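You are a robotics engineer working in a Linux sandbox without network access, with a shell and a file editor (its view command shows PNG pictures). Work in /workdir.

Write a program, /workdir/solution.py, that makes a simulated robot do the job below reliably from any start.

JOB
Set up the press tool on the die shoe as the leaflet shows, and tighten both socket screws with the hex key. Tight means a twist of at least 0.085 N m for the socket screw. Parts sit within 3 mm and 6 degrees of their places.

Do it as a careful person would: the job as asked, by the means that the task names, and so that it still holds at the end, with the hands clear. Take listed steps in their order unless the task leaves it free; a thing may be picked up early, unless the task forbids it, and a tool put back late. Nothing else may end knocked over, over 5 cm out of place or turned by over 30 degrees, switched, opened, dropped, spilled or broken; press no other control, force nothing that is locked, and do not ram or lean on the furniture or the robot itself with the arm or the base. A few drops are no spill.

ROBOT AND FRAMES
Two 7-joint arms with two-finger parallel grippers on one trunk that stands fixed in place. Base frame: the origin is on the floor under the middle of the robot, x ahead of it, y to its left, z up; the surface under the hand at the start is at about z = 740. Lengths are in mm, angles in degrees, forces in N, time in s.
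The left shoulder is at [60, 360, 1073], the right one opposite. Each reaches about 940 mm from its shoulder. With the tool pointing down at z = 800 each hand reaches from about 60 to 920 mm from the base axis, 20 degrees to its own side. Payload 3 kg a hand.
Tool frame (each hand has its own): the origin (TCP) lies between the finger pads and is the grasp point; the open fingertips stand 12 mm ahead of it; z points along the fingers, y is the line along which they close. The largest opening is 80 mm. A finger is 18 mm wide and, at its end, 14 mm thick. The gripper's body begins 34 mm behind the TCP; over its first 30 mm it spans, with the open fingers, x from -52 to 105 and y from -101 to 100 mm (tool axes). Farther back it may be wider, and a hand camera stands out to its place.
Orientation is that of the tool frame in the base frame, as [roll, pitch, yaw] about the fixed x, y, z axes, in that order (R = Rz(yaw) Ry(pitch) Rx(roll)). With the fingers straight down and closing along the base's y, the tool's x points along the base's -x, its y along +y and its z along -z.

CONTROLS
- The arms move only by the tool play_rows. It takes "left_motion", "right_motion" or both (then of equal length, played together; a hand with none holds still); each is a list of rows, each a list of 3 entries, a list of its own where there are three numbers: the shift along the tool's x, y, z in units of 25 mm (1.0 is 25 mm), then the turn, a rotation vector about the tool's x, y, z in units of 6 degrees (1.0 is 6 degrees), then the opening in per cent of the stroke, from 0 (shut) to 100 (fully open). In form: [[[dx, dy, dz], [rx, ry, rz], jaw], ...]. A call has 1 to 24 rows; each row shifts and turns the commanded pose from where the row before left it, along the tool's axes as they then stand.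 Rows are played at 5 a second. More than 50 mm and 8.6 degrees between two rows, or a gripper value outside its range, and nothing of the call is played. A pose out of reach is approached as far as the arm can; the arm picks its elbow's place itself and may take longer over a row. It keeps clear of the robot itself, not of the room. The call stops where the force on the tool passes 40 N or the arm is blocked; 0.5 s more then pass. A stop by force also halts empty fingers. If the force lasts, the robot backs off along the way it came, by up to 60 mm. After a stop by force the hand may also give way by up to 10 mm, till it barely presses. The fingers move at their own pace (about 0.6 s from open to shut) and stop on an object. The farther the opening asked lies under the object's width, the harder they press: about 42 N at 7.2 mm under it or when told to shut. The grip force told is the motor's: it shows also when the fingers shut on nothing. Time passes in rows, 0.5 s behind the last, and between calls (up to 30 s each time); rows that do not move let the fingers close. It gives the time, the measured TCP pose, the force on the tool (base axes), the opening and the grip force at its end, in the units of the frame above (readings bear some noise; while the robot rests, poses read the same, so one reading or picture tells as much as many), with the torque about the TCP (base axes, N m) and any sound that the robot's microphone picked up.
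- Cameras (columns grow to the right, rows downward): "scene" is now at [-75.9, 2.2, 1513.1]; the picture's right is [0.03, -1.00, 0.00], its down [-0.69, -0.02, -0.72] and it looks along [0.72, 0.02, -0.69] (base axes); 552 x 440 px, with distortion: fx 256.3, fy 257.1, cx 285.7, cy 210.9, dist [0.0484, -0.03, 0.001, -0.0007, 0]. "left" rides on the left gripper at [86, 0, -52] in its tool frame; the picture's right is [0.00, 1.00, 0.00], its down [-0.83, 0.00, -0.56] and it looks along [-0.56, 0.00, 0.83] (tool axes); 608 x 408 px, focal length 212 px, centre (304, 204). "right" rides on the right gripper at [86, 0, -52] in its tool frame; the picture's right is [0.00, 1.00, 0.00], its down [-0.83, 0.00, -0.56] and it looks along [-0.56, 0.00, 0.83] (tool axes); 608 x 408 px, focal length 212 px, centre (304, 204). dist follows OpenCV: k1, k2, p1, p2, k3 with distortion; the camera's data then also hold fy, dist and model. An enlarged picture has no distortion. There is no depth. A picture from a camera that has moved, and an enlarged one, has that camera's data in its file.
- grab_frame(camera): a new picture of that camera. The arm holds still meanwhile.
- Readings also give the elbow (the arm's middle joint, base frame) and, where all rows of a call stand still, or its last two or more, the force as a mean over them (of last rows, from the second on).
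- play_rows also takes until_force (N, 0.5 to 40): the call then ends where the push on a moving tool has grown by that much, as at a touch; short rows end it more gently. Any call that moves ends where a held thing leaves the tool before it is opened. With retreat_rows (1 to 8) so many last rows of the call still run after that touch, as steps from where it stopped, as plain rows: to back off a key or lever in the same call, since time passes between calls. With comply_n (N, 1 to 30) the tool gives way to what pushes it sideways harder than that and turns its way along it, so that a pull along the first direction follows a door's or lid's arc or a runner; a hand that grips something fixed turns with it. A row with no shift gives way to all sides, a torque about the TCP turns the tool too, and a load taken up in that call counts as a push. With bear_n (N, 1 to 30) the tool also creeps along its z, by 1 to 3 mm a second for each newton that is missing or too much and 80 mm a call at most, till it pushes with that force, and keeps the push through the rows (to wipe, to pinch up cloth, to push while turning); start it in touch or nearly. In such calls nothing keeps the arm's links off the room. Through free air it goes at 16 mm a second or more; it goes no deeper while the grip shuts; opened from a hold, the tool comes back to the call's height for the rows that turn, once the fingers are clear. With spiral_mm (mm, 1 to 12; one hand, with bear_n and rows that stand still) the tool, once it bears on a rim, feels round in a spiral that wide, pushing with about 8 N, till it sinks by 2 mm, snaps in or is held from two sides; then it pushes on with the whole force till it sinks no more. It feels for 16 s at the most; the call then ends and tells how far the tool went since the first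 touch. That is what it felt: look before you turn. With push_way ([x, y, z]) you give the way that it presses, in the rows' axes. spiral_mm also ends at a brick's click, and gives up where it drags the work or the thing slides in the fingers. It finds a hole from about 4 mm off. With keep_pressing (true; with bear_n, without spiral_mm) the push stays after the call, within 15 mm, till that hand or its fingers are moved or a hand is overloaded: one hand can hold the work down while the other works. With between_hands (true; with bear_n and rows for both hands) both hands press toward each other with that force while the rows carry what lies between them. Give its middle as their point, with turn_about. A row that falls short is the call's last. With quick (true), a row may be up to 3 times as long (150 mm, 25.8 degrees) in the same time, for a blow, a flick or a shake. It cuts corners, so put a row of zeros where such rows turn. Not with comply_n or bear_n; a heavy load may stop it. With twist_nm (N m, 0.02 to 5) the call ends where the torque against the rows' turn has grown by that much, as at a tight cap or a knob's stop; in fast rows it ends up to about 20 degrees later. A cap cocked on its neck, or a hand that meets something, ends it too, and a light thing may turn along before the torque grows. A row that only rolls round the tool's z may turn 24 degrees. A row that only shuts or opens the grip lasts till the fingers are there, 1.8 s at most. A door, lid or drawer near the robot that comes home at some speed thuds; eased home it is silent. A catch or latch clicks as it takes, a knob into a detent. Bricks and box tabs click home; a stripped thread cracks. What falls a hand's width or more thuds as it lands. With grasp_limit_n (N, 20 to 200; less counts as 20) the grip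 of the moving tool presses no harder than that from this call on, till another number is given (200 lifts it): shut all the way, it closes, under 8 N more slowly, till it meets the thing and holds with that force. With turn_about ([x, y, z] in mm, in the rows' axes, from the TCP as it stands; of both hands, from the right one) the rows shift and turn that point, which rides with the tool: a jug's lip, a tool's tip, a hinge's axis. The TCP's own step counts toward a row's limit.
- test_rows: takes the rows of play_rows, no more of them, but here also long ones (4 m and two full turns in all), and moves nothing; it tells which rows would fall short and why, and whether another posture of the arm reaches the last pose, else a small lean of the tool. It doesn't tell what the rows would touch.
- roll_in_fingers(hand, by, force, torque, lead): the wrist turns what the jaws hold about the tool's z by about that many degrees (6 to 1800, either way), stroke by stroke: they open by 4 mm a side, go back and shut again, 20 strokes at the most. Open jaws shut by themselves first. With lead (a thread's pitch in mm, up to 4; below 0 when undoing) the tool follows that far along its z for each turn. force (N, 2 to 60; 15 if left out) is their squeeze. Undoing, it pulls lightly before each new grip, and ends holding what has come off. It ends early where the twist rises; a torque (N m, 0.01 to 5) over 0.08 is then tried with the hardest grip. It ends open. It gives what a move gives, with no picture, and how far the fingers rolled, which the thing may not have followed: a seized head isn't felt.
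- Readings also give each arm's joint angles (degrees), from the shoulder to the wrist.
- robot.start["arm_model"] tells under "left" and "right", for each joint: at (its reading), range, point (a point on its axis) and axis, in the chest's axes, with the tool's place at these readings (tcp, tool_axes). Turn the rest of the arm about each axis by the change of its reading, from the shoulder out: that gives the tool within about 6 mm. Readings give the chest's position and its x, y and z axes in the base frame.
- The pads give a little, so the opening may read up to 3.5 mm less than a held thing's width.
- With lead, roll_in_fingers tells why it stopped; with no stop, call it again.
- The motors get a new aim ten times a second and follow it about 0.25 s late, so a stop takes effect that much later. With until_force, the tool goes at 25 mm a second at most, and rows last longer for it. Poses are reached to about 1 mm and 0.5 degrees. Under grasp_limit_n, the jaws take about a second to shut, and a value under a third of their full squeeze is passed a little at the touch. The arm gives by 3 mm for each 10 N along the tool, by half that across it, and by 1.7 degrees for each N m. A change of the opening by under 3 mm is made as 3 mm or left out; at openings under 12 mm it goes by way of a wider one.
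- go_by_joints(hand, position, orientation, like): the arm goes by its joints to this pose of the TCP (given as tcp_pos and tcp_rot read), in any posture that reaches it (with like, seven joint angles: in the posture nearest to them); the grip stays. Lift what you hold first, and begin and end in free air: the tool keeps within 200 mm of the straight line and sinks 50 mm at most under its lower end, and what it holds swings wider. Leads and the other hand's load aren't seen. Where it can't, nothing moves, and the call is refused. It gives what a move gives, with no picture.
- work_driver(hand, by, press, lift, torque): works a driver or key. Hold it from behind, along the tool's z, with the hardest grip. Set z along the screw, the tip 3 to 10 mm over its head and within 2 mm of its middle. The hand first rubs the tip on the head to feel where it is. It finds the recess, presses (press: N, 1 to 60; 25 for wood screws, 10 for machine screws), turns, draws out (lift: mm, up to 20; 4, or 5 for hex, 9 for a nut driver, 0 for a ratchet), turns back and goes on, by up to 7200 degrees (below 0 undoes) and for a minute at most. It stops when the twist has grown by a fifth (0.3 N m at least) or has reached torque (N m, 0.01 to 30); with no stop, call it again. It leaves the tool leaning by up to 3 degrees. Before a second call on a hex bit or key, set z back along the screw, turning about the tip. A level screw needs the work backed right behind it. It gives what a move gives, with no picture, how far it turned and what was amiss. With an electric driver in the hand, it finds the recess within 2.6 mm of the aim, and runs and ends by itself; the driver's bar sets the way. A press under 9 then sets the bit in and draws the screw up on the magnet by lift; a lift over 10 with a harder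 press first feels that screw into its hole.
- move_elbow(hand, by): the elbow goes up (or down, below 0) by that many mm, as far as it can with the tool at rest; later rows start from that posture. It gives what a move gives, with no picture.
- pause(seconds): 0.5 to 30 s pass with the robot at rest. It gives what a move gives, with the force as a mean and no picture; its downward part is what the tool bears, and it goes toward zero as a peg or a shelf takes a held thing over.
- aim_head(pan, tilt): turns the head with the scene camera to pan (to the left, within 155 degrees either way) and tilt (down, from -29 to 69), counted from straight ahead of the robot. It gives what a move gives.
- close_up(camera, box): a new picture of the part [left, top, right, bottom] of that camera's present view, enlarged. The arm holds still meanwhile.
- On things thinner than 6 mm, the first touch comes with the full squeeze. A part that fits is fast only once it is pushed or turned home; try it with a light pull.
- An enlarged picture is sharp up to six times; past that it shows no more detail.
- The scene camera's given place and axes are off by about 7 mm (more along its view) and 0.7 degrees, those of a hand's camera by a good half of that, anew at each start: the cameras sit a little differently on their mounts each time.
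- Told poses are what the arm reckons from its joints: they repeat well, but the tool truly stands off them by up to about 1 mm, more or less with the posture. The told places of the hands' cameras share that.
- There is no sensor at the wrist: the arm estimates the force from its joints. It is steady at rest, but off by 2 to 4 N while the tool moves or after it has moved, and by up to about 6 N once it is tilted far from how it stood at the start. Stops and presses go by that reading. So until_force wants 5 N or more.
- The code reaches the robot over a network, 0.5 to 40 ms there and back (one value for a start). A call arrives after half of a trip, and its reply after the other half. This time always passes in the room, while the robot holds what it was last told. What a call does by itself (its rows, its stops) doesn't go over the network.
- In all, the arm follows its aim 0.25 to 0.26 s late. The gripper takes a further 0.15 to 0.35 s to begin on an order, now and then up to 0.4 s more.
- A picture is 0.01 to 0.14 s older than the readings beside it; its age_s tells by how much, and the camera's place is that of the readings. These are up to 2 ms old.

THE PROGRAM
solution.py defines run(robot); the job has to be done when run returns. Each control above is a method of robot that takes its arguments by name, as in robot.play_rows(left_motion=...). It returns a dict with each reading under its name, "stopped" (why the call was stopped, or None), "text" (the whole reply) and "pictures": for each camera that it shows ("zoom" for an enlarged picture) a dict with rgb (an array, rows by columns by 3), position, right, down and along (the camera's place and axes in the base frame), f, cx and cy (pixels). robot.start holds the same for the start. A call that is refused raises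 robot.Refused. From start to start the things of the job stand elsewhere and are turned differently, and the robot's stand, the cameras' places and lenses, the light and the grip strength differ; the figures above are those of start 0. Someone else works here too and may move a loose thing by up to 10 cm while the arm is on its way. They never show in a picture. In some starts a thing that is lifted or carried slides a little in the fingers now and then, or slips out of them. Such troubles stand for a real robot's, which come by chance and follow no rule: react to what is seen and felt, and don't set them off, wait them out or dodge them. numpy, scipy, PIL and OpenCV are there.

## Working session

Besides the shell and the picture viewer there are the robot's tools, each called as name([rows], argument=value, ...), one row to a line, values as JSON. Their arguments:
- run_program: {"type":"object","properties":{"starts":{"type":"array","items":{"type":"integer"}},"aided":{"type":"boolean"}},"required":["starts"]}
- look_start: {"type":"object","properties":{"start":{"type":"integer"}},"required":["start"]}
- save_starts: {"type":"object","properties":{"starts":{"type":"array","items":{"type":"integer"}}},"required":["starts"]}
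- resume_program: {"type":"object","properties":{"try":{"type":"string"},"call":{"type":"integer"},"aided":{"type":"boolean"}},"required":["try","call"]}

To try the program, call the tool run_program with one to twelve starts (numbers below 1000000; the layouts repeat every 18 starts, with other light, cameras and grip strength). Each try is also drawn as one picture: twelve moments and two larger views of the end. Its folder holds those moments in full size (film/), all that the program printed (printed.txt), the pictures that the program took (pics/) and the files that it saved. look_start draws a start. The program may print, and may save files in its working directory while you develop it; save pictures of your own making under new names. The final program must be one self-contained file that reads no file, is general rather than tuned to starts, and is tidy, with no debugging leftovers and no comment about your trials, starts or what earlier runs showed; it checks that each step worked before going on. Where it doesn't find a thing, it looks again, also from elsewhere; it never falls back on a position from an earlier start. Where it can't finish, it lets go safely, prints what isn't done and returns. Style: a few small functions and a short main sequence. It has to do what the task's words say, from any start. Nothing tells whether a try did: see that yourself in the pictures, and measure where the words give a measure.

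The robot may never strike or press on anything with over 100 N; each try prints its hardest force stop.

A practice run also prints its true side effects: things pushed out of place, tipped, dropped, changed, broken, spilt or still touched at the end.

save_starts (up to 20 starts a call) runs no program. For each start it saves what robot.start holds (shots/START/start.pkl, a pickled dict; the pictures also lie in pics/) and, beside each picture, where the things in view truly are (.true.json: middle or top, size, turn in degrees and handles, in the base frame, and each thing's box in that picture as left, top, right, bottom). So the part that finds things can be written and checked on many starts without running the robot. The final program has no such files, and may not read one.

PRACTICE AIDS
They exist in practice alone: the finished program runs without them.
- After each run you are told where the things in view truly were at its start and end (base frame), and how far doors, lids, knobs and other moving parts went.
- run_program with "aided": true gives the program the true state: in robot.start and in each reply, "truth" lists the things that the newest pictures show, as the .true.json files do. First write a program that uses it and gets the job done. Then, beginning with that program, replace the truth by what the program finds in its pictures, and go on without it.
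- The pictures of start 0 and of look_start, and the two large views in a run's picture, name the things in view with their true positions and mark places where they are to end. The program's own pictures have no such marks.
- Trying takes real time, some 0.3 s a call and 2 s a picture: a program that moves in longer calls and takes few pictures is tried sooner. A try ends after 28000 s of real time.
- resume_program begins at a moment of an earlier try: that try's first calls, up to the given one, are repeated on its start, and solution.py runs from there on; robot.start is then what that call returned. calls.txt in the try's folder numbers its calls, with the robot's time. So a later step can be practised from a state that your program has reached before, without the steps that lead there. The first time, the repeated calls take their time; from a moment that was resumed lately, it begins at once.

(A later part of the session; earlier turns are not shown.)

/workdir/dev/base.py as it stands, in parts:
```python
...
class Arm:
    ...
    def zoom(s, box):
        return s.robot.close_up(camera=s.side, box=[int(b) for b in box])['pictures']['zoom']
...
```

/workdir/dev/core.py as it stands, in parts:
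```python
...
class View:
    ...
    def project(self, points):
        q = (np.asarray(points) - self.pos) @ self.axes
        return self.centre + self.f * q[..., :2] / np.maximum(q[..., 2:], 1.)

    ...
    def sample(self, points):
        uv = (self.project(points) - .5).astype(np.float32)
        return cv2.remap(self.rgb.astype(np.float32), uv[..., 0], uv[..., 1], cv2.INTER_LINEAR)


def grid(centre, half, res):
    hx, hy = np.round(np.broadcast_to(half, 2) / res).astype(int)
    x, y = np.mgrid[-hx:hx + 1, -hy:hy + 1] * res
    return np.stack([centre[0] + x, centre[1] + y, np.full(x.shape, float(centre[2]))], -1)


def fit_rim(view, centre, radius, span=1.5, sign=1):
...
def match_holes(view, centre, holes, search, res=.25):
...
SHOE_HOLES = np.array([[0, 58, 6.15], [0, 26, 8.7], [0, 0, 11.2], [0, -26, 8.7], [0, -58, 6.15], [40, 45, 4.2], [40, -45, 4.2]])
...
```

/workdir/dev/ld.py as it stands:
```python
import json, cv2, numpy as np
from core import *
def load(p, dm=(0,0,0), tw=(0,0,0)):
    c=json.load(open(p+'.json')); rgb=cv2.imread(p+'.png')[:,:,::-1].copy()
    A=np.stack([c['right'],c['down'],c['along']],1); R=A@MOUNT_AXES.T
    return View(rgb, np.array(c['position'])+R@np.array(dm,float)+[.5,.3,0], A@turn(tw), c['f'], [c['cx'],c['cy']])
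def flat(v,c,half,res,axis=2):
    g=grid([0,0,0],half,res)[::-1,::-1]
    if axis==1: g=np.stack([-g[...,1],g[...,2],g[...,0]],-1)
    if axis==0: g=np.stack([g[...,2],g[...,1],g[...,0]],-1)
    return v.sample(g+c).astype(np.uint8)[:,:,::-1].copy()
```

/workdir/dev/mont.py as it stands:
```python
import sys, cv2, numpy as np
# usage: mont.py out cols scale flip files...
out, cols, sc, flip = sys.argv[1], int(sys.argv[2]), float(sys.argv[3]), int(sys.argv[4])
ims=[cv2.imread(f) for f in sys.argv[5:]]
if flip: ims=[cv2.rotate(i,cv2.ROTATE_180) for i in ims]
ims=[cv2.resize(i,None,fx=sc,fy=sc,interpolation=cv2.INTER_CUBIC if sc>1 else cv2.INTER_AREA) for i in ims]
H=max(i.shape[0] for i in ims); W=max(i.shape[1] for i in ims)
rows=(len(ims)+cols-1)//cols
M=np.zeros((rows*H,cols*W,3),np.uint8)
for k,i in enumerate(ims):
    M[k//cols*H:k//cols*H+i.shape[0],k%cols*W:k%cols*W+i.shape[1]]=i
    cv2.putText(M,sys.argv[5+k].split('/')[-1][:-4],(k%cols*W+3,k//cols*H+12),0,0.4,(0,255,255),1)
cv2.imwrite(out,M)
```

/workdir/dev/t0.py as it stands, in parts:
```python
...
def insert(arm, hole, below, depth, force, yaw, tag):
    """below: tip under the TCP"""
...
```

run_program(starts=[0,2,3,5,7,9,12,16], aided=true)

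```text
start 0: the program ran to its end; ended at 66 s after 40 calls; force stops 0; side effects: none; picture: runs/019_start0/film.png
truly, at the start (base frame, mm): large die button middle [724.0, -150.0, 778.0], turned 85.0 degrees; large punch middle [611.0, -208.0, 771.0], turned -90.0 degrees; small die button middle [526.0, -164.0, 778.0], turned -114.0 degrees; small punch middle [611.0, -98.0, 771.0], turned -90.0 degrees; small die button middle [565.0, -189.0, 778.0], turned -142.0 degrees; small punch middle [611.0, -153.0, 771.0], turned -90.0 degrees; guide pillar middle [767.0, -153.0, 800.0], turned -90.0 degrees; gauge pin middle [533.0, -263.0, 764.0], turned -90.0 degrees; die spring middle [722.0, -85.0, 781.0], turned -91.0 degrees; guide pillar middle [767.0, -208.0, 800.0], turned -90.0 degrees; gauge pin middle [611.0, -263.0, 764.0], turned -90.0 degrees; die spring middle [659.0, -125.0, 781.0], turned -60.0 degrees; stripper plate middle [653.0, 310.0, 764.0], turned -90.0 degrees; punch plate middle [568.0, 310.0, 767.0], turned -90.0 degrees; shank plate middle [738.0, 310.0, 778.0], turned -90.0 degrees; socket screw middle [689.0, -208.0, 766.0], turned -90.0 degrees
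truly, at the end (base frame, mm): large die button middle [724.0, -150.0, 778.0], turned 85.0 degrees; large punch middle [611.0, -208.0, 771.0], turned -90.0 degrees; small die button middle [526.0, -164.0, 778.0], turned -114.0 degrees; small punch middle [611.0, -98.0, 771.0], turned -90.0 degrees; small die button middle [565.0, -189.0, 778.0], turned -142.0 degrees; small punch middle [611.0, -153.0, 771.0], turned -90.0 degrees; guide pillar middle [767.0, -153.0, 800.0], turned -90.0 degrees; gauge pin middle [533.0, -263.0, 764.0], turned -90.0 degrees; die spring middle [722.0, -85.0, 781.0], turned -91.0 degrees; guide pillar middle [767.0, -208.0, 800.0], turned -90.0 degrees; gauge pin middle [611.0, -263.0, 764.0], turned -90.0 degrees; die spring middle [659.0, -125.0, 781.0], turned -60.0 degrees; stripper plate middle [653.0, 310.0, 764.0], turned -90.0 degrees; punch plate middle [568.0, 310.0, 767.0], turned -90.0 degrees; shank plate middle [738.0, 310.0, 778.0], turned -90.0 degrees; socket screw middle [689.0, -208.0, 766.0], turned -90.0 degrees
cal right [ -0.07  -2.38   1.82  -0.17  -0.33  -0.1  688.81  70.37 768.    -0.06] rms 0.16424711228201525
b p 674.6 -164.6 967.9 r -179.9 0.0 0.0 F -0.3 -0.6 -0.5 w 80.1 
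b p 650.6 -189.6 968.0 r 180.0 -0.1 -90.4 F 0.0 -0.8 -0.6 w 80.1 
b p 625.4 -164.9 967.8 r 179.9 0.3 180.0 F 0.2 -0.5 -0.2 w 80.1 
b p 651.3 -139.4 967.8 r -179.7 0.1 90.1 F 0.2 -1.1 1.9 w 80.1 
cal left [  1.37   2.18  -0.95  -0.6   -0.06  -0.42 688.79  71.01 768.     0.3 ] rms 0.13667872174952947
p p 654.3 286.1 967.2 r 179.8 -0.1 -89.9 F 0.9 -0.8 -0.2 w 80.1 
p p 629.3 310.0 968.4 r 179.9 0.2 179.9 F -0.4 0.9 -0.3 w 80.1 
p p 653.7 336.0 967.7 r -179.7 0.0 90.0 F 0.0 1.7 -1.0 w 80.1

start 2: the program ran to its end; ended at 66 s after 40 calls; force stops 0; side effects: none; picture: runs/019_start2/film.png
truly, at the start (base frame, mm): large die button middle [597.0, -157.0, 778.0], turned -66.0 degrees; large punch middle [661.0, -258.0, 771.0], turned -90.0 degrees; small die button middle [702.0, -276.0, 778.0], turned -172.0 degrees; small punch middle [661.0, -148.0, 771.0], turned -90.0 degrees; small die button middle [589.0, -236.0, 778.0], turned 174.0 degrees; small punch middle [661.0, -203.0, 771.0], turned -90.0 degrees; guide pillar middle [817.0, -203.0, 800.0], turned -90.0 degrees; gauge pin middle [583.0, -313.0, 764.0], turned -90.0 degrees; die spring middle [697.0, -157.0, 781.0], turned -97.0 degrees; guide pillar middle [817.0, -258.0, 800.0], turned -90.0 degrees; gauge pin middle [661.0, -313.0, 764.0], turned -90.0 degrees; die spring middle [702.0, -229.0, 781.0], turned 21.0 degrees; stripper plate middle [703.0, 260.0, 764.0], turned -90.0 degrees; punch plate middle [618.0, 260.0, 767.0], turned -90.0 degrees; shank plate middle [788.0, 260.0, 778.0], turned -90.0 degrees; socket screw middle [739.0, -258.0, 766.0], turned -90.0 degrees
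truly, at the end (base frame, mm): large die button middle [597.0, -157.0, 778.0], turned -66.0 degrees; large punch middle [661.0, -258.0, 771.0], turned -90.0 degrees; small die button middle [702.0, -276.0, 778.0], turned -172.0 degrees; small punch middle [661.0, -148.0, 771.0], turned -90.0 degrees; small die button middle [589.0, -236.0, 778.0], turned 174.0 degrees; small punch middle [661.0, -203.0, 771.0], turned -90.0 degrees; guide pillar middle [817.0, -203.0, 800.0], turned -90.0 degrees; gauge pin middle [583.0, -313.0, 764.0], turned -90.0 degrees; die spring middle [697.0, -157.0, 781.0], turned -97.0 degrees; guide pillar middle [817.0, -258.0, 800.0], turned -90.0 degrees; gauge pin middle [661.0, -313.0, 764.0], turned -90.0 degrees; die spring middle [702.0, -229.0, 781.0], turned 21.0 degrees; stripper plate middle [703.0, 260.0, 764.0], turned -90.0 degrees; punch plate middle [618.0, 260.0, 767.0], turned -90.0 degrees; shank plate middle [788.0, 260.0, 778.0], turned -90.0 degrees; socket screw middle [739.0, -258.0, 766.0], turned -90.0 degrees
cal right [ -3.08   4.23   3.92  -0.44  -0.2    1.16 738.28  20.35 768.    -1.16] rms 0.572928283638247
b p 726.1 -214.7 967.1 r -179.9 0.1 0.0 F 0.9 1.2 -0.6 w 80.0 
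b p 700.4 -239.9 968.0 r 179.8 0.4 -90.0 F 1.7 0.5 -0.4 w 80.0 
b p 674.8 -215.0 967.5 r -179.9 0.3 179.9 F 0.8 -0.7 0.0 w 80.0 
b p 700.7 -189.1 967.6 r -179.6 0.2 90.1 F 0.0 0.5 0.3 w 80.0 
cal left [  2.3    1.73  -2.36   0.48  -0.3   -0.2  737.69  20.75 768.    -0.19] rms 0.10364334195588963
p p 705.5 235.6 968.8 r 179.7 -0.2 -90.3 F 0.9 -0.5 -0.4 w 80.0 
p p 677.2 260.3 967.3 r 179.8 0.2 -179.9 F 2.3 -1.1 -2.7 w 80.0 
p p 703.4 285.3 968.3 r 179.9 -0.2 90.0 F -0.5 -2.7 1.4 w 80.0

start 3: the program ran to its end; ended at 68 s after 40 calls; force stops 0; side effects: none; picture: runs/019_start3/film.png
truly, at the start (base frame, mm): large die button middle [622.0, -315.0, 778.0], turned -25.0 degrees; large punch middle [661.0, -308.0, 771.0], turned -90.0 degrees; small die button middle [728.0, -195.0, 778.0], turned -3.0 degrees; small punch middle [661.0, -198.0, 771.0], turned -90.0 degrees; small die button middle [767.0, -230.0, 778.0], turned -115.0 degrees; small punch middle [661.0, -253.0, 771.0], turned -90.0 degrees; guide pillar middle [817.0, -253.0, 800.0], turned -90.0 degrees; gauge pin middle [583.0, -363.0, 764.0], turned -90.0 degrees; die spring middle [706.0, -268.0, 781.0], turned 18.0 degrees; guide pillar middle [817.0, -308.0, 800.0], turned -90.0 degrees; gauge pin middle [661.0, -363.0, 764.0], turned -90.0 degrees; die spring middle [778.0, -290.0, 781.0], turned -177.0 degrees; stripper plate middle [703.0, 210.0, 764.0], turned -90.0 degrees; punch plate middle [618.0, 210.0, 767.0], turned -90.0 degrees; shank plate middle [788.0, 210.0, 778.0], turned -90.0 degrees; socket screw middle [739.0, -308.0, 766.0], turned -90.0 degrees
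truly, at the end (base frame, mm): large die button middle [622.0, -315.0, 778.0], turned -25.0 degrees; large punch middle [661.0, -308.0, 771.0], turned -90.0 degrees; small die button middle [728.0, -195.0, 778.0], turned -3.0 degrees; small punch middle [661.0, -198.0, 771.0], turned -90.0 degrees; small die button middle [767.0, -230.0, 778.0], turned -115.0 degrees; small punch middle [661.0, -253.0, 771.0], turned -90.0 degrees; guide pillar middle [817.0, -253.0, 800.0], turned -90.0 degrees; gauge pin middle [583.0, -363.0, 764.0], turned -90.0 degrees; die spring middle [706.0, -268.0, 781.0], turned 18.0 degrees; guide pillar middle [817.0, -308.0, 800.0], turned -90.0 degrees; gauge pin middle [661.0, -363.0, 764.0], turned -90.0 degrees; die spring middle [778.0, -290.0, 781.0], turned -177.0 degrees; stripper plate middle [703.0, 210.0, 764.0], turned -90.0 degrees; punch plate middle [618.0, 210.0, 767.0], turned -90.0 degrees; shank plate middle [788.0, 210.0, 778.0], turned -90.0 degrees; socket screw middle [739.0, -308.0, 766.0], turned -90.0 degrees
cal right [ -3.33  -2.71   4.25  -0.24   0.74  -0.31 737.64 -29.35 768.     0.35] rms 0.5022438115085047
b p 726.1 -264.9 966.5 r -179.7 0.4 0.2 F -0.6 0.6 0.7 w 80.1 
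b p 700.1 -289.2 968.2 r -179.8 0.1 -89.8 F 0.7 0.9 -1.3 w 80.1 
b p 674.0 -264.2 968.5 r -179.9 0.0 179.8 F 0.4 -0.2 0.4 w 80.1 
b p 700.2 -239.1 968.1 r 180.0 0.2 89.9 F -0.4 0.4 -0.2 w 80.1 
cal left [  3.06   1.84   1.28  -0.45   0.16  -0.3  738.   -29.56 768.     0.31] rms 0.14029331612834114
p p 703.4 186.6 967.2 r 179.8 -0.5 -90.5 F 0.3 -0.1 0.3 w 80.1 
p p 677.8 210.8 968.0 r 179.7 0.2 -179.8 F 0.4 -0.5 -0.1 w 80.1 
p p 702.8 235.6 968.3 r -179.8 0.0 90.1 F -1.2 -1.3 0.3 w 80.1

start 5: the program ran to its end; ended at 67 s after 40 calls; force stops 0; side effects: none; picture: runs/019_start5/film.png
truly, at the start (base frame, mm): large die button middle [716.0, -261.0, 778.0], turned 93.0 degrees; large punch middle [611.0, -308.0, 771.0], turned -90.0 degrees; small die button middle [646.0, -355.0, 778.0], turned 31.0 degrees; small punch middle [611.0, -198.0, 771.0], turned -90.0 degrees; small die button middle [565.0, -236.0, 778.0], turned 45.0 degrees; small punch middle [611.0, -253.0, 771.0], turned -90.0 degrees; guide pillar middle [767.0, -253.0, 800.0], turned -90.0 degrees; gauge pin middle [533.0, -363.0, 764.0], turned -90.0 degrees; die spring middle [755.0, -209.0, 781.0], turned -129.0 degrees; guide pillar middle [767.0, -308.0, 800.0], turned -90.0 degrees; gauge pin middle [611.0, -363.0, 764.0], turned -90.0 degrees; die spring middle [663.0, -207.0, 781.0], turned 84.0 degrees; stripper plate middle [653.0, 210.0, 764.0], turned -90.0 degrees; punch plate middle [568.0, 210.0, 767.0], turned -90.0 degrees; shank plate middle [738.0, 210.0, 778.0], turned -90.0 degrees; socket screw middle [689.0, -308.0, 766.0], turned -90.0 degrees
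truly, at the end (base frame, mm): large die button middle [716.0, -261.0, 778.0], turned 93.0 degrees; large punch middle [611.0, -308.0, 771.0], turned -90.0 degrees; small die button middle [646.0, -355.0, 778.0], turned 31.0 degrees; small punch middle [611.0, -198.0, 771.0], turned -90.0 degrees; small die button middle [565.0, -236.0, 778.0], turned 45.0 degrees; small punch middle [611.0, -253.0, 771.0], turned -90.0 degrees; guide pillar middle [767.0, -253.0, 800.0], turned -90.0 degrees; gauge pin middle [533.0, -363.0, 764.0], turned -90.0 degrees; die spring middle [755.0, -209.0, 781.0], turned -129.0 degrees; guide pillar middle [767.0, -308.0, 800.0], turned -90.0 degrees; gauge pin middle [611.0, -363.0, 764.0], turned -90.0 degrees; die spring middle [663.0, -207.0, 781.0], turned 84.0 degrees; stripper plate middle [653.0, 210.0, 764.0], turned -90.0 degrees; punch plate middle [568.0, 210.0, 767.0], turned -90.0 degrees; shank plate middle [738.0, 210.0, 778.0], turned -90.0 degrees; socket screw middle [689.0, -308.0, 766.0], turned -90.0 degrees
cal right [  1.35   0.96  -0.14  -0.06   0.35  -0.46 688.3  -31.09 768.     0.17] rms 0.14211336219031537
b p 675.8 -266.1 968.2 r -179.7 -0.2 0.0 F 1.5 -1.2 -0.8 w 80.0 
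b p 650.1 -290.6 967.6 r 179.9 -0.2 -89.9 F 3.7 -0.8 -1.2 w 80.0 
b p 625.2 -266.6 968.6 r -180.0 0.0 -179.9 F -0.8 0.5 -1.7 w 80.0 
b p 650.3 -240.9 967.1 r -179.8 0.1 90.1 F 0.2 -2.2 1.9 w 80.0 
cal left [  0.8    1.65   3.45  -0.33   0.22  -0.59 688.44 -28.44 768.     0.77] rms 0.37904290914499716
p p 653.4 184.0 968.7 r 180.0 -0.1 -90.3 F -0.1 -0.7 0.9 w 80.0 
p p 628.5 208.5 968.0 r 179.9 0.1 -179.6 F 1.4 -1.5 -0.6 w 80.0 
p p 653.0 234.1 968.1 r -179.8 -0.1 90.0 F 0.7 -0.2 -0.3 w 80.0

start 7: the program ran to its end; ended at 66 s after 40 calls; force stops 0; side effects: none; picture: runs/019_start7/film.png
truly, at the start (base frame, mm): large die button middle [768.0, -167.0, 778.0], turned -31.0 degrees; large punch middle [661.0, -258.0, 771.0], turned -90.0 degrees; small die button middle [699.0, -180.0, 778.0], turned -143.0 degrees; small punch middle [661.0, -148.0, 771.0], turned -90.0 degrees; small die button middle [587.0, -152.0, 778.0], turned -57.0 degrees; small punch middle [661.0, -203.0, 771.0], turned -90.0 degrees; guide pillar middle [817.0, -203.0, 800.0], turned -90.0 degrees; gauge pin middle [583.0, -313.0, 764.0], turned -90.0 degrees; die spring middle [775.0, -269.0, 781.0], turned 18.0 degrees; guide pillar middle [817.0, -258.0, 800.0], turned -90.0 degrees; gauge pin middle [661.0, -313.0, 764.0], turned -90.0 degrees; die spring middle [845.0, -131.0, 781.0], turned -32.0 degrees; stripper plate middle [703.0, 260.0, 764.0], turned -90.0 degrees; punch plate middle [618.0, 260.0, 767.0], turned -90.0 degrees; shank plate middle [788.0, 260.0, 778.0], turned -90.0 degrees; socket screw middle [739.0, -258.0, 766.0], turned -90.0 degrees
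truly, at the end (base frame, mm): large die button middle [768.0, -167.0, 778.0], turned -31.0 degrees; large punch middle [661.0, -258.0, 771.0], turned -90.0 degrees; small die button middle [699.0, -180.0, 778.0], turned -143.0 degrees; small punch middle [661.0, -148.0, 771.0], turned -90.0 degrees; small die button middle [587.0, -152.0, 778.0], turned -57.0 degrees; small punch middle [661.0, -203.0, 771.0], turned -90.0 degrees; guide pillar middle [817.0, -203.0, 800.0], turned -90.0 degrees; gauge pin middle [583.0, -313.0, 764.0], turned -90.0 degrees; die spring middle [775.0, -269.0, 781.0], turned 18.0 degrees; guide pillar middle [817.0, -258.0, 800.0], turned -90.0 degrees; gauge pin middle [661.0, -313.0, 764.0], turned -90.0 degrees; die spring middle [845.0, -131.0, 781.0], turned -32.0 degrees; stripper plate middle [703.0, 260.0, 764.0], turned -90.0 degrees; punch plate middle [618.0, 260.0, 767.0], turned -90.0 degrees; shank plate middle [788.0, 260.0, 778.0], turned -90.0 degrees; socket screw middle [739.0, -258.0, 766.0], turned -90.0 degrees
cal right [ -2.36  -2.06   2.77  -0.31   0.09   0.36 738.04  20.33 768.    -0.23] rms 0.11859102040108292
b p 723.8 -214.8 967.8 r 180.0 0.1 -0.2 F 2.3 -0.4 3.6 w 80.1 
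b p 700.6 -239.8 968.2 r -179.8 0.2 -89.8 F 3.1 0.1 1.1 w 80.1 
b p 675.0 -213.9 968.2 r -179.9 0.1 -179.9 F 1.3 -0.1 0.6 w 80.1 
b p 699.8 -190.3 967.7 r -179.7 0.0 89.7 F 1.7 -2.1 2.0 w 80.1 
cal left [  0.76   5.06   4.33  -0.7   -1.25  -0.32 738.8   20.56 768.    -0.11] rms 0.6786264674482259
p p 703.6 234.6 969.3 r 180.0 0.1 -90.1 F -1.6 -0.1 -0.8 w 80.1 
p p 678.1 260.6 968.0 r 179.9 0.1 -179.6 F -0.2 -0.4 0.0 w 80.1 
p p 702.6 285.2 968.1 r -179.7 -0.1 89.9 F -1.7 -0.4 -0.3 w 80.1

start 9: the program ran to its end; ended at 68 s after 40 calls; force stops 0; side effects: none; picture: runs/019_start9/film.png
truly, at the start (base frame, mm): large die button middle [469.0, -263.0, 778.0], turned 180.0 degrees; large punch middle [561.0, -358.0, 771.0], turned -90.0 degrees; small die button middle [658.0, -258.0, 778.0], turned 126.0 degrees; small punch middle [561.0, -248.0, 771.0], turned -90.0 degrees; small die button middle [515.0, -280.0, 778.0], turned -20.0 degrees; small punch middle [561.0, -303.0, 771.0], turned -90.0 degrees; guide pillar middle [717.0, -303.0, 800.0], turned -90.0 degrees; gauge pin middle [483.0, -413.0, 764.0], turned -90.0 degrees; die spring middle [657.0, -298.0, 781.0], turned -169.0 degrees; guide pillar middle [717.0, -358.0, 800.0], turned -90.0 degrees; gauge pin middle [561.0, -413.0, 764.0], turned -90.0 degrees; die spring middle [499.0, -367.0, 781.0], turned -168.0 degrees; stripper plate middle [603.0, 160.0, 764.0], turned -90.0 degrees; punch plate middle [518.0, 160.0, 767.0], turned -90.0 degrees; shank plate middle [688.0, 160.0, 778.0], turned -90.0 degrees; socket screw middle [639.0, -358.0, 766.0], turned -90.0 degrees
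truly, at the end (base frame, mm): large die button middle [469.0, -263.0, 778.0], turned 180.0 degrees; large punch middle [561.0, -358.0, 771.0], turned -90.0 degrees; small die button middle [658.0, -258.0, 778.0], turned 126.0 degrees; small punch middle [561.0, -248.0, 771.0], turned -90.0 degrees; small die button middle [515.0, -280.0, 778.0], turned -20.0 degrees; small punch middle [561.0, -303.0, 771.0], turned -90.0 degrees; guide pillar middle [717.0, -303.0, 800.0], turned -90.0 degrees; gauge pin middle [483.0, -413.0, 764.0], turned -90.0 degrees; die spring middle [657.0, -298.0, 781.0], turned -169.0 degrees; guide pillar middle [717.0, -358.0, 800.0], turned -90.0 degrees; gauge pin middle [561.0, -413.0, 764.0], turned -90.0 degrees; die spring middle [499.0, -367.0, 781.0], turned -168.0 degrees; stripper plate middle [603.0, 160.0, 764.0], turned -90.0 degrees; punch plate middle [518.0, 160.0, 767.0], turned -90.0 degrees; shank plate middle [688.0, 160.0, 778.0], turned -90.0 degrees; socket screw middle [639.0, -358.0, 766.0], turned -90.0 degrees
cal right [  2.46   3.97   0.5   -0.25   0.04   0.12 637.91 -79.68 768.    -0.01] rms 0.09379648042174553
b p 624.7 -314.2 969.4 r 179.6 0.0 -0.2 F 0.1 1.3 1.3 w 80.0 
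b p 599.4 -339.5 967.7 r -179.7 0.3 -89.8 F 3.0 1.5 1.2 w 80.0 
b p 575.2 -315.0 967.9 r -179.8 0.0 -180.0 F 3.4 0.0 0.0 w 80.0 
b p 599.5 -289.1 968.2 r -179.7 0.0 90.0 F 2.5 0.7 2.2 w 80.0 
cal left [  2.74  -2.89  -2.55  -0.23   0.01   0.43 636.73 -80.77 768.    -0.3 ] rms 0.10967182526832962
p p 603.2 135.9 968.0 r -179.9 0.1 -90.2 F 0.4 -1.5 1.2 w 80.0 
p p 578.2 159.8 967.8 r 180.0 0.0 -179.8 F 0.3 -1.6 0.3 w 80.0 
p p 602.3 185.4 967.5 r -179.9 -0.1 90.2 F -1.3 -1.0 0.5 w 80.0

start 12: the program ran to its end; ended at 65 s after 40 calls; force stops 0; side effects: none; picture: runs/019_start12/film.png
truly, at the start (base frame, mm): large die button middle [652.0, -233.0, 778.0], turned 47.0 degrees; large punch middle [611.0, -208.0, 771.0], turned -90.0 degrees; small die button middle [571.0, -110.0, 778.0], turned 145.0 degrees; small punch middle [611.0, -98.0, 771.0], turned -90.0 degrees; small die button middle [651.0, -120.0, 778.0], turned -86.0 degrees; small punch middle [611.0, -153.0, 771.0], turned -90.0 degrees; guide pillar middle [767.0, -153.0, 800.0], turned -90.0 degrees; gauge pin middle [533.0, -263.0, 764.0], turned -90.0 degrees; die spring middle [711.0, -119.0, 781.0], turned -146.0 degrees; guide pillar middle [767.0, -208.0, 800.0], turned -90.0 degrees; gauge pin middle [611.0, -263.0, 764.0], turned -90.0 degrees; die spring middle [650.0, -160.0, 781.0], turned -83.0 degrees; stripper plate middle [653.0, 310.0, 764.0], turned -90.0 degrees; punch plate middle [568.0, 310.0, 767.0], turned -90.0 degrees; shank plate middle [738.0, 310.0, 778.0], turned -90.0 degrees; socket screw middle [689.0, -208.0, 766.0], turned -90.0 degrees
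truly, at the end (base frame, mm): large die button middle [652.0, -233.0, 778.0], turned 47.0 degrees; large punch middle [611.0, -208.0, 771.0], turned -90.0 degrees; small die button middle [571.0, -110.0, 778.0], turned 145.0 degrees; small punch middle [611.0, -98.0, 771.0], turned -90.0 degrees; small die button middle [651.0, -120.0, 778.0], turned -86.0 degrees; small punch middle [611.0, -153.0, 771.0], turned -90.0 degrees; guide pillar middle [767.0, -153.0, 800.0], turned -90.0 degrees; gauge pin middle [533.0, -263.0, 764.0], turned -90.0 degrees; die spring middle [711.0, -119.0, 781.0], turned -146.0 degrees; guide pillar middle [767.0, -208.0, 800.0], turned -90.0 degrees; gauge pin middle [611.0, -263.0, 764.0], turned -90.0 degrees; die spring middle [650.0, -160.0, 781.0], turned -83.0 degrees; stripper plate middle [653.0, 310.0, 764.0], turned -90.0 degrees; punch plate middle [568.0, 310.0, 767.0], turned -90.0 degrees; shank plate middle [738.0, 310.0, 778.0], turned -90.0 degrees; socket screw middle [689.0, -208.0, 766.0], turned -90.0 degrees
cal right [  0.85   2.92  -3.34  -0.1   -0.63   1.08 688.21  69.97 768.    -0.73] rms 0.32915898977624536
b p 675.1 -166.1 967.1 r -179.8 -0.3 0.1 F -1.3 0.0 1.1 w 80.1 
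b p 650.1 -189.2 968.3 r 180.0 0.1 -90.1 F 0.3 0.5 0.4 w 80.1 
b p 625.7 -164.8 968.5 r 179.9 -0.2 179.9 F 0.3 -0.6 0.3 w 80.1 
b p 649.7 -140.7 967.2 r 180.0 -0.1 89.9 F -0.2 -0.3 1.2 w 80.1 
cal left [ -0.87   0.08  -5.24   0.62  -0.08   0.87 687.71  69.58 768.    -1.  ] rms 0.5909563661868301
p p 652.1 284.6 967.9 r -179.9 -0.2 -89.7 F -0.6 -1.8 -0.5 w 80.1 
p p 627.9 310.4 967.4 r 179.9 0.1 179.8 F 1.0 -0.5 1.8 w 80.1 
p p 653.5 334.9 968.6 r -179.9 -0.1 90.1 F -0.5 -0.8 2.0 w 80.1

start 16: the program ran to its end; ended at 66 s after 40 calls; force stops 0; side effects: none; picture: runs/019_start16/film.png
truly, at the start (base frame, mm): large die button middle [574.0, -180.0, 778.0], turned -83.0 degrees; large punch middle [611.0, -258.0, 771.0], turned -90.0 degrees; small die button middle [576.0, -298.0, 778.0], turned 109.0 degrees; small punch middle [611.0, -148.0, 771.0], turned -90.0 degrees; small die button middle [649.0, -213.0, 778.0], turned -66.0 degrees; small punch middle [611.0, -203.0, 771.0], turned -90.0 degrees; guide pillar middle [767.0, -203.0, 800.0], turned -90.0 degrees; gauge pin middle [533.0, -313.0, 764.0], turned -90.0 degrees; die spring middle [551.0, -250.0, 781.0], turned -153.0 degrees; guide pillar middle [767.0, -258.0, 800.0], turned -90.0 degrees; gauge pin middle [611.0, -313.0, 764.0], turned -90.0 degrees; die spring middle [700.0, -193.0, 781.0], turned 120.0 degrees; stripper plate middle [653.0, 260.0, 764.0], turned -90.0 degrees; punch plate middle [570.0, 260.0, 767.0], turned -89.0 degrees; shank plate middle [738.0, 260.0, 778.0], turned -90.0 degrees; socket screw middle [689.0, -258.0, 766.0], turned -90.0 degrees
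truly, at the end (base frame, mm): large die button middle [574.0, -180.0, 778.0], turned -83.0 degrees; large punch middle [611.0, -258.0, 771.0], turned -90.0 degrees; small die button middle [576.0, -298.0, 778.0], turned 109.0 degrees; small punch middle [611.0, -148.0, 771.0], turned -90.0 degrees; small die button middle [649.0, -213.0, 778.0], turned -66.0 degrees; small punch middle [611.0, -203.0, 771.0], turned -90.0 degrees; guide pillar middle [767.0, -203.0, 800.0], turned -90.0 degrees; gauge pin middle [533.0, -313.0, 764.0], turned -90.0 degrees; die spring middle [551.0, -250.0, 781.0], turned -153.0 degrees; guide pillar middle [767.0, -258.0, 800.0], turned -90.0 degrees; gauge pin middle [611.0, -313.0, 764.0], turned -90.0 degrees; die spring middle [700.0, -193.0, 781.0], turned 120.0 degrees; stripper plate middle [653.0, 260.0, 764.0], turned -90.0 degrees; punch plate middle [570.0, 260.0, 767.0], turned -89.0 degrees; shank plate middle [738.0, 260.0, 778.0], turned -90.0 degrees; socket screw middle [689.0, -258.0, 766.0], turned -90.0 degrees
cal right [ -2.57  -1.08  -0.12  -0.04  -0.18   0.09 686.93  20.87 768.     0.08] rms 0.06767039224817786
b p 674.2 -214.5 966.0 r -179.7 -0.4 0.2 F -1.3 -0.2 0.5 w 79.9 
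b p 649.3 -239.3 968.5 r 179.9 0.0 -90.1 F -1.7 0.3 0.0 w 79.9 
b p 623.7 -214.3 968.8 r 179.8 -0.1 -179.9 F -0.4 0.6 -0.9 w 79.9 
b p 649.2 -189.3 967.5 r -179.8 0.3 90.1 F -1.4 -1.0 -0.1 w 79.9 
cal left [  2.01  -0.96  -1.34  -0.15  -0.1   -0.3  687.62  19.96 768.    -0.11] rms 0.0702879149473181
p p 651.4 235.3 967.8 r -179.7 0.0 -90.1 F -0.3 0.0 0.7 w 79.9 
p p 626.7 260.8 968.6 r -180.0 -0.3 -179.6 F -0.9 -0.3 0.5 w 79.9 
p p 652.2 286.0 968.3 r 179.9 -0.2 90.1 F 0.2 -0.7 0.3 w 79.9
```

```bash
cd /workdir; ls runs/019_start2 runs/019_start2/pics | head -60; cat runs/019_start2/pics/*right.json | head -3; cat > /tmp/cal.py <<'EOF'
import sys,glob; sys.path.insert(0,'dev')
from ld import *
for s,first in ((2,0),(3,0),(7,9),(12,9),(5,9)):
    D=pickle.load(open(f'runs/019_start{s}/survey.pkl','rb')); S0=D['S0']
    fs=sorted(glob.glob(f'runs/019_start{s}/pics/*zoom.png'))[first:first+5]
    print(s,fs[0])
    for f in fs:
        v=load(f[:-4]); mid=match_holes(v,S0,SHOE_HOLES,10)
        r=[fit_rim(v,mid+[x,y,0],r) for x,y,r in SHOE_HOLES]
        print('  f %.0f'%v.f,mid[:2]-S0[:2],'dx',np.array([c[0]-mid[0]-h[0] for (c,_,_),h in zip(r,SHOE_HOLES)]).round(1),'dy',np.array([c[1]-mid[1]-h[1] for (c,_,_),h in zip(r,SHOE_HOLES)]).round(1),'q',np.array([q for _,_,q in r]).round(1))
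EOF
python3 /tmp/cal.py
```

```text
runs/019_start2:
calls.txt
film
film.png
pics
printed.txt
solution.py
survey.pkl

runs/019_start2/pics:
000_left.json
000_left.png
000_right.json
000_right.png
000_scene.json
000_scene.png
004_right.json
004_right.png
006_zoom.json
006_zoom.png
009_zoom.json
009_zoom.png
011_zoom.json
011_zoom.png
014_zoom.json
014_zoom.png
016_zoom.json
016_zoom.png
019_zoom.json
019_zoom.png
021_zoom.json
021_zoom.png
024_zoom.json
024_zoom.png
026_zoom.json
026_zoom.png
032_zoom.json
032_zoom.png
034_zoom.json
034_zoom.png
037_zoom.json
037_zoom.png
039_zoom.json
039_zoom.png
042_zoom.json
042_zoom.png
046_zoom.json
046_zoom.png
048_zoom.json
048_zoom.png
051_zoom.json
051_zoom.png
{"position": [410.8, -361.9, 1137.8], "right": [-0.0009, 1.0, 0.0017], "down": [0.8275, -0.0002, 0.5614], "along": [0.5614, 0.0019, -0.8275], "f": 212.1, "cx": 304.0, "cy": 204.0, "age_s": 0.041}{"position": [453.5, 0.9, 1101.7], "right": [-0.0005, 1.0, 0.0014], "down": [0.8275, -0.0003, 0.5614], "along": [0.5614, 0.0015, -0.8275], "f": 212.1, "cx": 304.0, "cy": 204.0, "age_s": 0.03}2 runs/019_start2/pics/006_zoom.png
  f 908 [-1.25 -3.5 ] dx [-0.1 -0.   0.   0.   0.1  1.   1.1] dy [ 1.2  0.4 -0.1 -0.7 -1.3  1.1 -1. ] q [1. 1. 1. 1. 1. 1. 1.]
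  f 509 [-4.   2.5] dx [-0.3 -0.1 -0.   0.1  0.2  0.9 -0.2] dy [ 1.2  0.3 -0.5 -1.3 -2.3  1.   0.7] q [1.  1.  1.  1.  1.  1.  0.4]
  f 592 [-1.75 -2.  ] dx [ 0.1  0.1  0.2  0.2 -0.7  1.2  0.5] dy [ 2.   0.8 -0.2 -1.1 -0.1  0.2  0.1] q [1.  1.  1.  1.  0.5 0.4 0.4]
  f 589 [ 5.75 -1.25] dx [-0.2 -0.1 -0.1  0.   0.1  0.9  0.9] dy [ 2.2  1.1  0.3 -0.5 -1.3  1.7 -0.8] q [1. 1. 1. 1. 1. 1. 1.]
  f 478 [ 4.5 -1. ] dx [-0.2 -0.5 -0.3 -0.2 -0.  -0.1  1.4] dy [ 1.1  1.9  0.7 -0.5 -1.7  0.  -1.1] q [0.4 1.  1.  1.  1.  0.5 1. ]
3 runs/019_start3/pics/006_zoom.png
  f 908 [-2.75  0.  ] dx [ 0.2  0.1  0.1  0.  -0.1  1.1  1. ] dy [ 1.   0.3 -0.3 -1.  -1.8  0.6 -1.6] q [1. 1. 1. 1. 1. 1. 1.]
  f 509 [-0.5  3. ] dx [ 0.2  0.1 -0.  -0.1 -0.2  1.3  0.8] dy [ 1.2  0.2 -0.6 -1.4 -2.4  0.7 -1. ] q [1.  1.  1.  1.  1.  1.  0.5]
  f 594 [-2.5  2.5] dx [ 0.2  0.1  0.1  0.  -0.   1.6  1. ] dy [ 1.7  0.6 -0.3 -1.3 -2.4  1.1 -0.5] q [1.  1.  1.  1.  1.  1.  0.4]
  f 589 [ 0.   -2.25] dx [ 0.2  0.1  0.  -0.  -0.1  1.3  1.1] dy [ 1.7  0.8  0.1 -0.6 -1.6  1.2 -1.3] q [1. 1. 1. 1. 1. 1. 1.]
  f 478 [-1.5 -0.5] dx [ 0.  -0.1 -0.2 -0.3 -0.2  1.5 -0.1] dy [ 1.8  0.5 -0.5 -1.5 -0.1  1.1 -0.1] q [1.  1.  1.  1.  0.5 1.  0.5]
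7 runs/019_start7/pics/032_zoom.png
  f 902 [1.75 2.5 ] dx [0.3 0.2 0.2 0.1 0.3 0.7 0.6] dy [ 2.   0.6 -0.6 -1.7 -0.7  0.3 -0.6] q [1.  1.  1.  1.  0.4 0.5 0.4]
  f 509 [2.  1.5] dx [ 0.2  0.  -0.  -0.  -0.  -1.1  0.5] dy [-0.2  2.   0.6 -0.8 -2.2  0.1 -0.4] q [0.4 1.  1.  1.  0.7 0.5 0.4]
  f 594 [ 2.  -0.5] dx [-0.7  0.2  0.1 -0.1 -0.4 -0.1  0.5] dy [-0.2  0.7 -0.9 -0.4  0.1  0.5 -1.2] q [0.4 1.  1.  0.4 0.5 0.5 0.6]
  f 589 [1.75 1.75] dx [ 0.  -0.  -0.  -0.1 -0.4  0.3 -0. ] dy [ 1.9  0.4 -0.8 -2.  -0.2  0.5 -0.6] q [1.  1.  1.  1.  0.5 0.4 0.4]
  f 476 [-1.25 -0.25] dx [-1.4 -0.3 -0.3  0.2  0.2  1.1 -0.2] dy [ 0.   0.9 -1.  -0.6 -0.6  0.5 -1.5] q [0.5 1.  1.  0.4 0.4 0.4 0.5]
12 runs/019_start12/pics/031_zoom.png
  f 908 [-0.25 -1.5 ] dx [ 0.2  0.1  0.  -0.  -0.1 -1.  -1.4] dy [-1.3 -0.5  0.2  0.9  1.9 -1.   1.5] q [1. 1. 1. 1. 1. 1. 1.]
  f 509 [ 0.75 -1.25] dx [ 0.   0.   0.1  0.1 -0.  -0.7 -1.4] dy [-2.3 -1.1 -0.1  0.9  1.7 -1.1  1.5] q [1.  1.  1.  1.  0.9 0.4 1. ]
  f 586 [-0.25  0.5 ] dx [ 0.2  0.1 -0.  -0.1 -0.2 -1.6 -1.2] dy [-1.9 -0.5  0.7  1.9  0.7 -1.4  1.4] q [1.  1.  1.  1.  0.5 1.  0.6]
  f 589 [-0.25  1.  ] dx [ 0.  -0.  -0.  -0.1 -0.1 -1.1 -1.3] dy [-1.5 -0.5  0.3  1.2  2.3 -1.2  1.6] q [1. 1. 1. 1. 1. 1. 1.]
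  f 476 [1.5 2. ] dx [ 0.   0.1  0.1  0.1  0.1  0.  -0.8] dy [-2.3 -0.7  0.6  2.   2.  -0.2  1.5] q [1.  1.  1.  1.  0.5 0.4 0.5]
5 runs/019_start5/pics/032_zoom.png
  f 902 [ 3.5 -0.5] dx [-0.3 -0.1 -0.   0.1  0.3  0.6  1.1] dy [ 0.9  0.4 -0.1 -0.6 -1.3  0.8 -0.9] q [1. 1. 1. 1. 1. 1. 1.]
  f 512 [4.25 1.75] dx [-0.1  0.   0.1  0.1  0.2  1.1  1.3] dy [ 1.6  0.7  0.  -0.7 -1.5  1.5 -1. ] q [1. 1. 1. 1. 1. 1. 1.]
  f 589 [ 3.5 -1. ] dx [-0.   0.1  0.3  0.4 -0.1  1.4  0.5] dy [ 1.1  0.1 -0.7 -1.6 -0.1  0.8 -0.7] q [1.  1.  1.  1.  0.5 1.  0.5]
  f 589 [0.25 0.25] dx [-0.2 -0.2 -0.1 -0.   0.   0.5  0.8] dy [ 0.7  0.  -0.5 -1.1 -1.8  0.6 -1.2] q [1. 1. 1. 1. 1. 1. 1.]
  f 478 [-1.25 -0.75] dx [-0.1  0.   0.   0.1 -0.2  1.3 -0.3] dy [ 1.3  0.2 -0.7 -1.7 -0.4  1.   0.2] q [1.  1.  1.  1.  0.4 1.  0.4]
```

```bash
cd /workdir; python3 dev/mont.py /tmp/m.png 2 1 1 runs/019_start2/pics/004_right.png runs/019_start2/pics/0{19,21,24,26,48}_zoom.png
```

```text
(no output)
```

View /tmp/m.png

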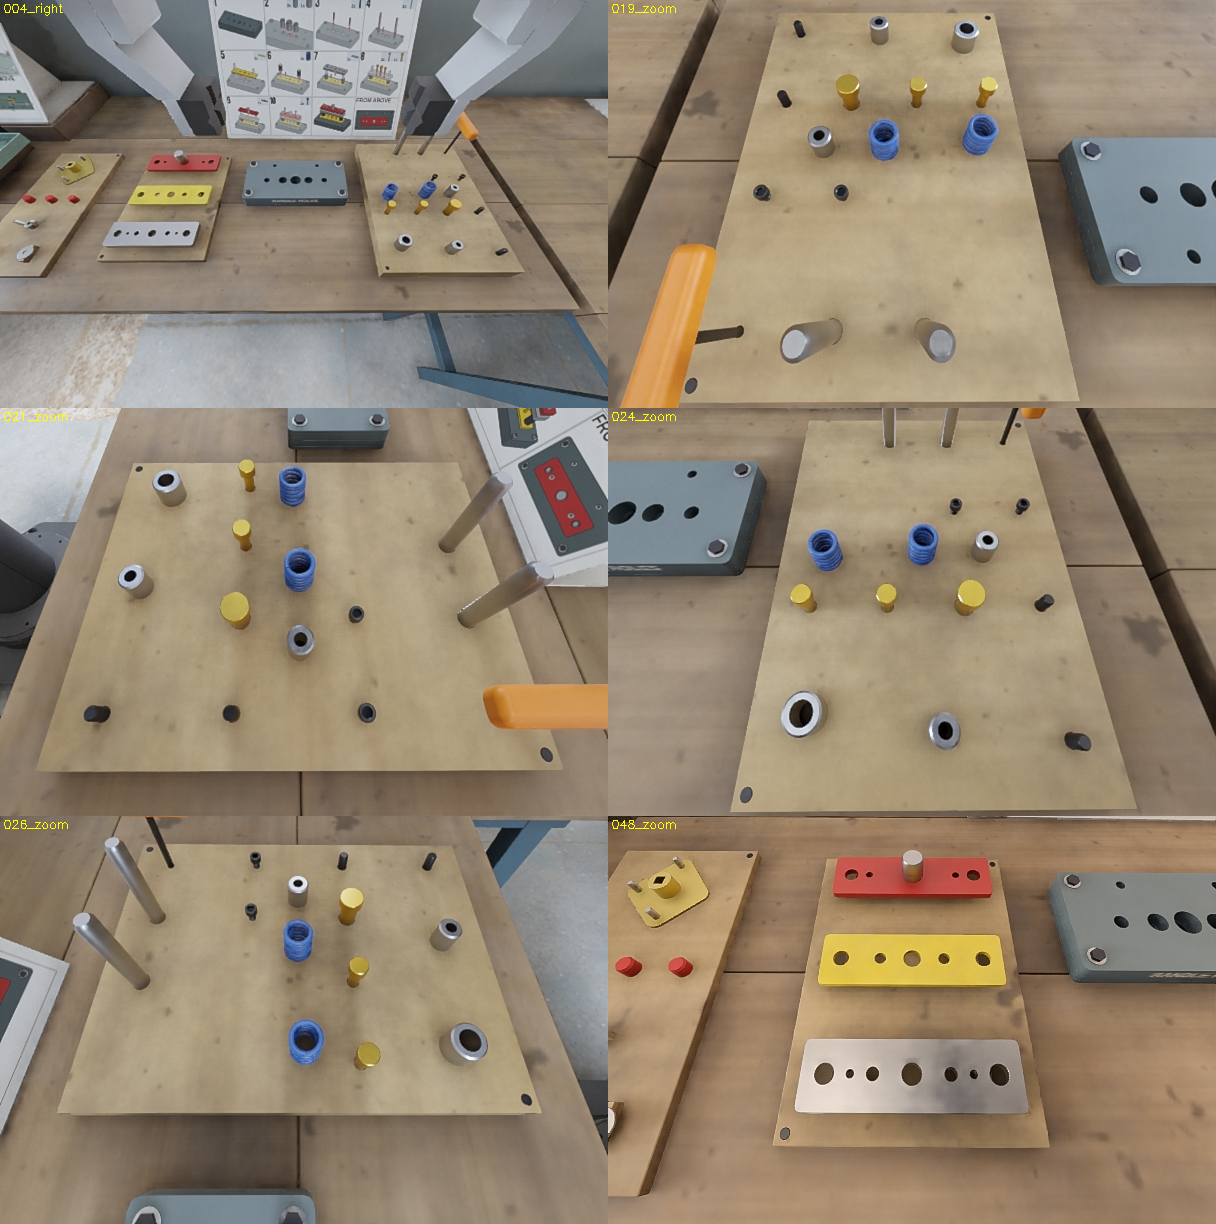

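```bash
cd /workdir; cat > dev/sv.py <<'EOF'
import sys,glob; sys.path.insert(0,'/workdir/dev')
from core import *
STARTS=(0,2,3,5,7,9,12,16)
def get(s):
    D=pickle.load(open(f'/workdir/runs/019_start{s}/survey.pkl','rb'))
    for k in ('first','board','plates'): D[k]=[View(**v) for v in D[k]]
    S0=D['S0']; T={}
    for t in D['truth']: T.setdefault(t['name'],[]).append(np.array(t['centre'][:2]+[t['foot_top_z'][1]]))
    T['socket screw']=[S0+[1,-278,13],S0+[1,-333,13]]; T['key']=[S0+[79,-333,79]]; T['shoe']=[S0]
    T['shank plate'][0][2]=769
    D['T']=T
    return D
EOF
cat > /tmp/col.py <<'EOF'
import sys; sys.path.insert(0,'dev')
from sv import *
import matplotlib; matplotlib.use('Agg'); import matplotlib.pyplot as plt
def feat(rgb,ref):
    l=np.log(rgb+8.)-np.log(ref+8.)
    return np.stack([l[...,0]-l[...,1],l[...,2]-l[...,1],l[...,1]],-1)
R={'large die button':(7,9),'small die button':(5,7),'gauge pin':(0,2.5),'guide pillar':(0,3),'die spring':(8,10),'large punch':(0,7),'small punch':(0,4),'socket screw':(0,3.5),'key':(0,5),'stripper plate':(14,18),'punch plate':(14,18),'shank plate':(14,18),'shoe':(13,15)}
fig,ax=plt.subplots(1,2,figsize=(15,8)); pts={}
for s in STARTS:
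    D=get(s)
    for k,(a,b) in R.items():
        for v in D['first']+D['plates'] if 'plate' in k or k=='shoe' else D['board']:
            ref=np.median(v.rgb.reshape(-1,3),0)
            for p in D['T'][k]:
                uv=v.project(p)
                if not (10<uv[0]<v.rgb.shape[1]-10 and 10<uv[1]<v.rgb.shape[0]-10): continue
                g=grid(p,b,.5); r=np.linalg.norm(g-p,axis=-1); c=np.median(v.sample(g)[(r>=a)&(r<=b)],0)
                pts.setdefault(k,[]).append(feat(c,ref))
    for v in D['board']:
        ref=np.median(v.rgb.reshape(-1,3),0); g=grid(D['S0']+[-38,-235,-2],[140,100],20)
        pts.setdefault('wood',[]).extend(feat(v.sample(g),ref).reshape(-1,3))
    print(s,[np.median(v.rgb.reshape(-1,3),0) for v in D['first']+D['board'][:2]+D['plates'][:2]])
cm=plt.get_cmap('tab20')
for i,k in enumerate(['wood']+list(R)):
    p=np.array(pts[k]); ax[0].scatter(p[:,0],p[:,1],s=4 if k=='wood' else 14,color=cm(i),label=k); ax[1].scatter(p[:,2],p[:,1],s=4 if k=='wood' else 14,color=cm(i))
ax[0].legend(); ax[0].set_xlabel('r-g'); ax[0].set_ylabel('b-g'); ax[1].set_xlabel('g'); ax[0].grid(); ax[1].grid(); plt.tight_layout(); plt.savefig('/tmp/m.png',dpi=85)
EOF
python3 /tmp/col.py
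```

```text
Traceback (most recent call last):
  File "/tmp/col.py", line 3, in <module>
    import matplotlib; matplotlib.use('Agg'); import matplotlib.pyplot as plt
    ^^^^^^^^^^^^^^^^^
ModuleNotFoundError: No module named 'matplotlib'
```

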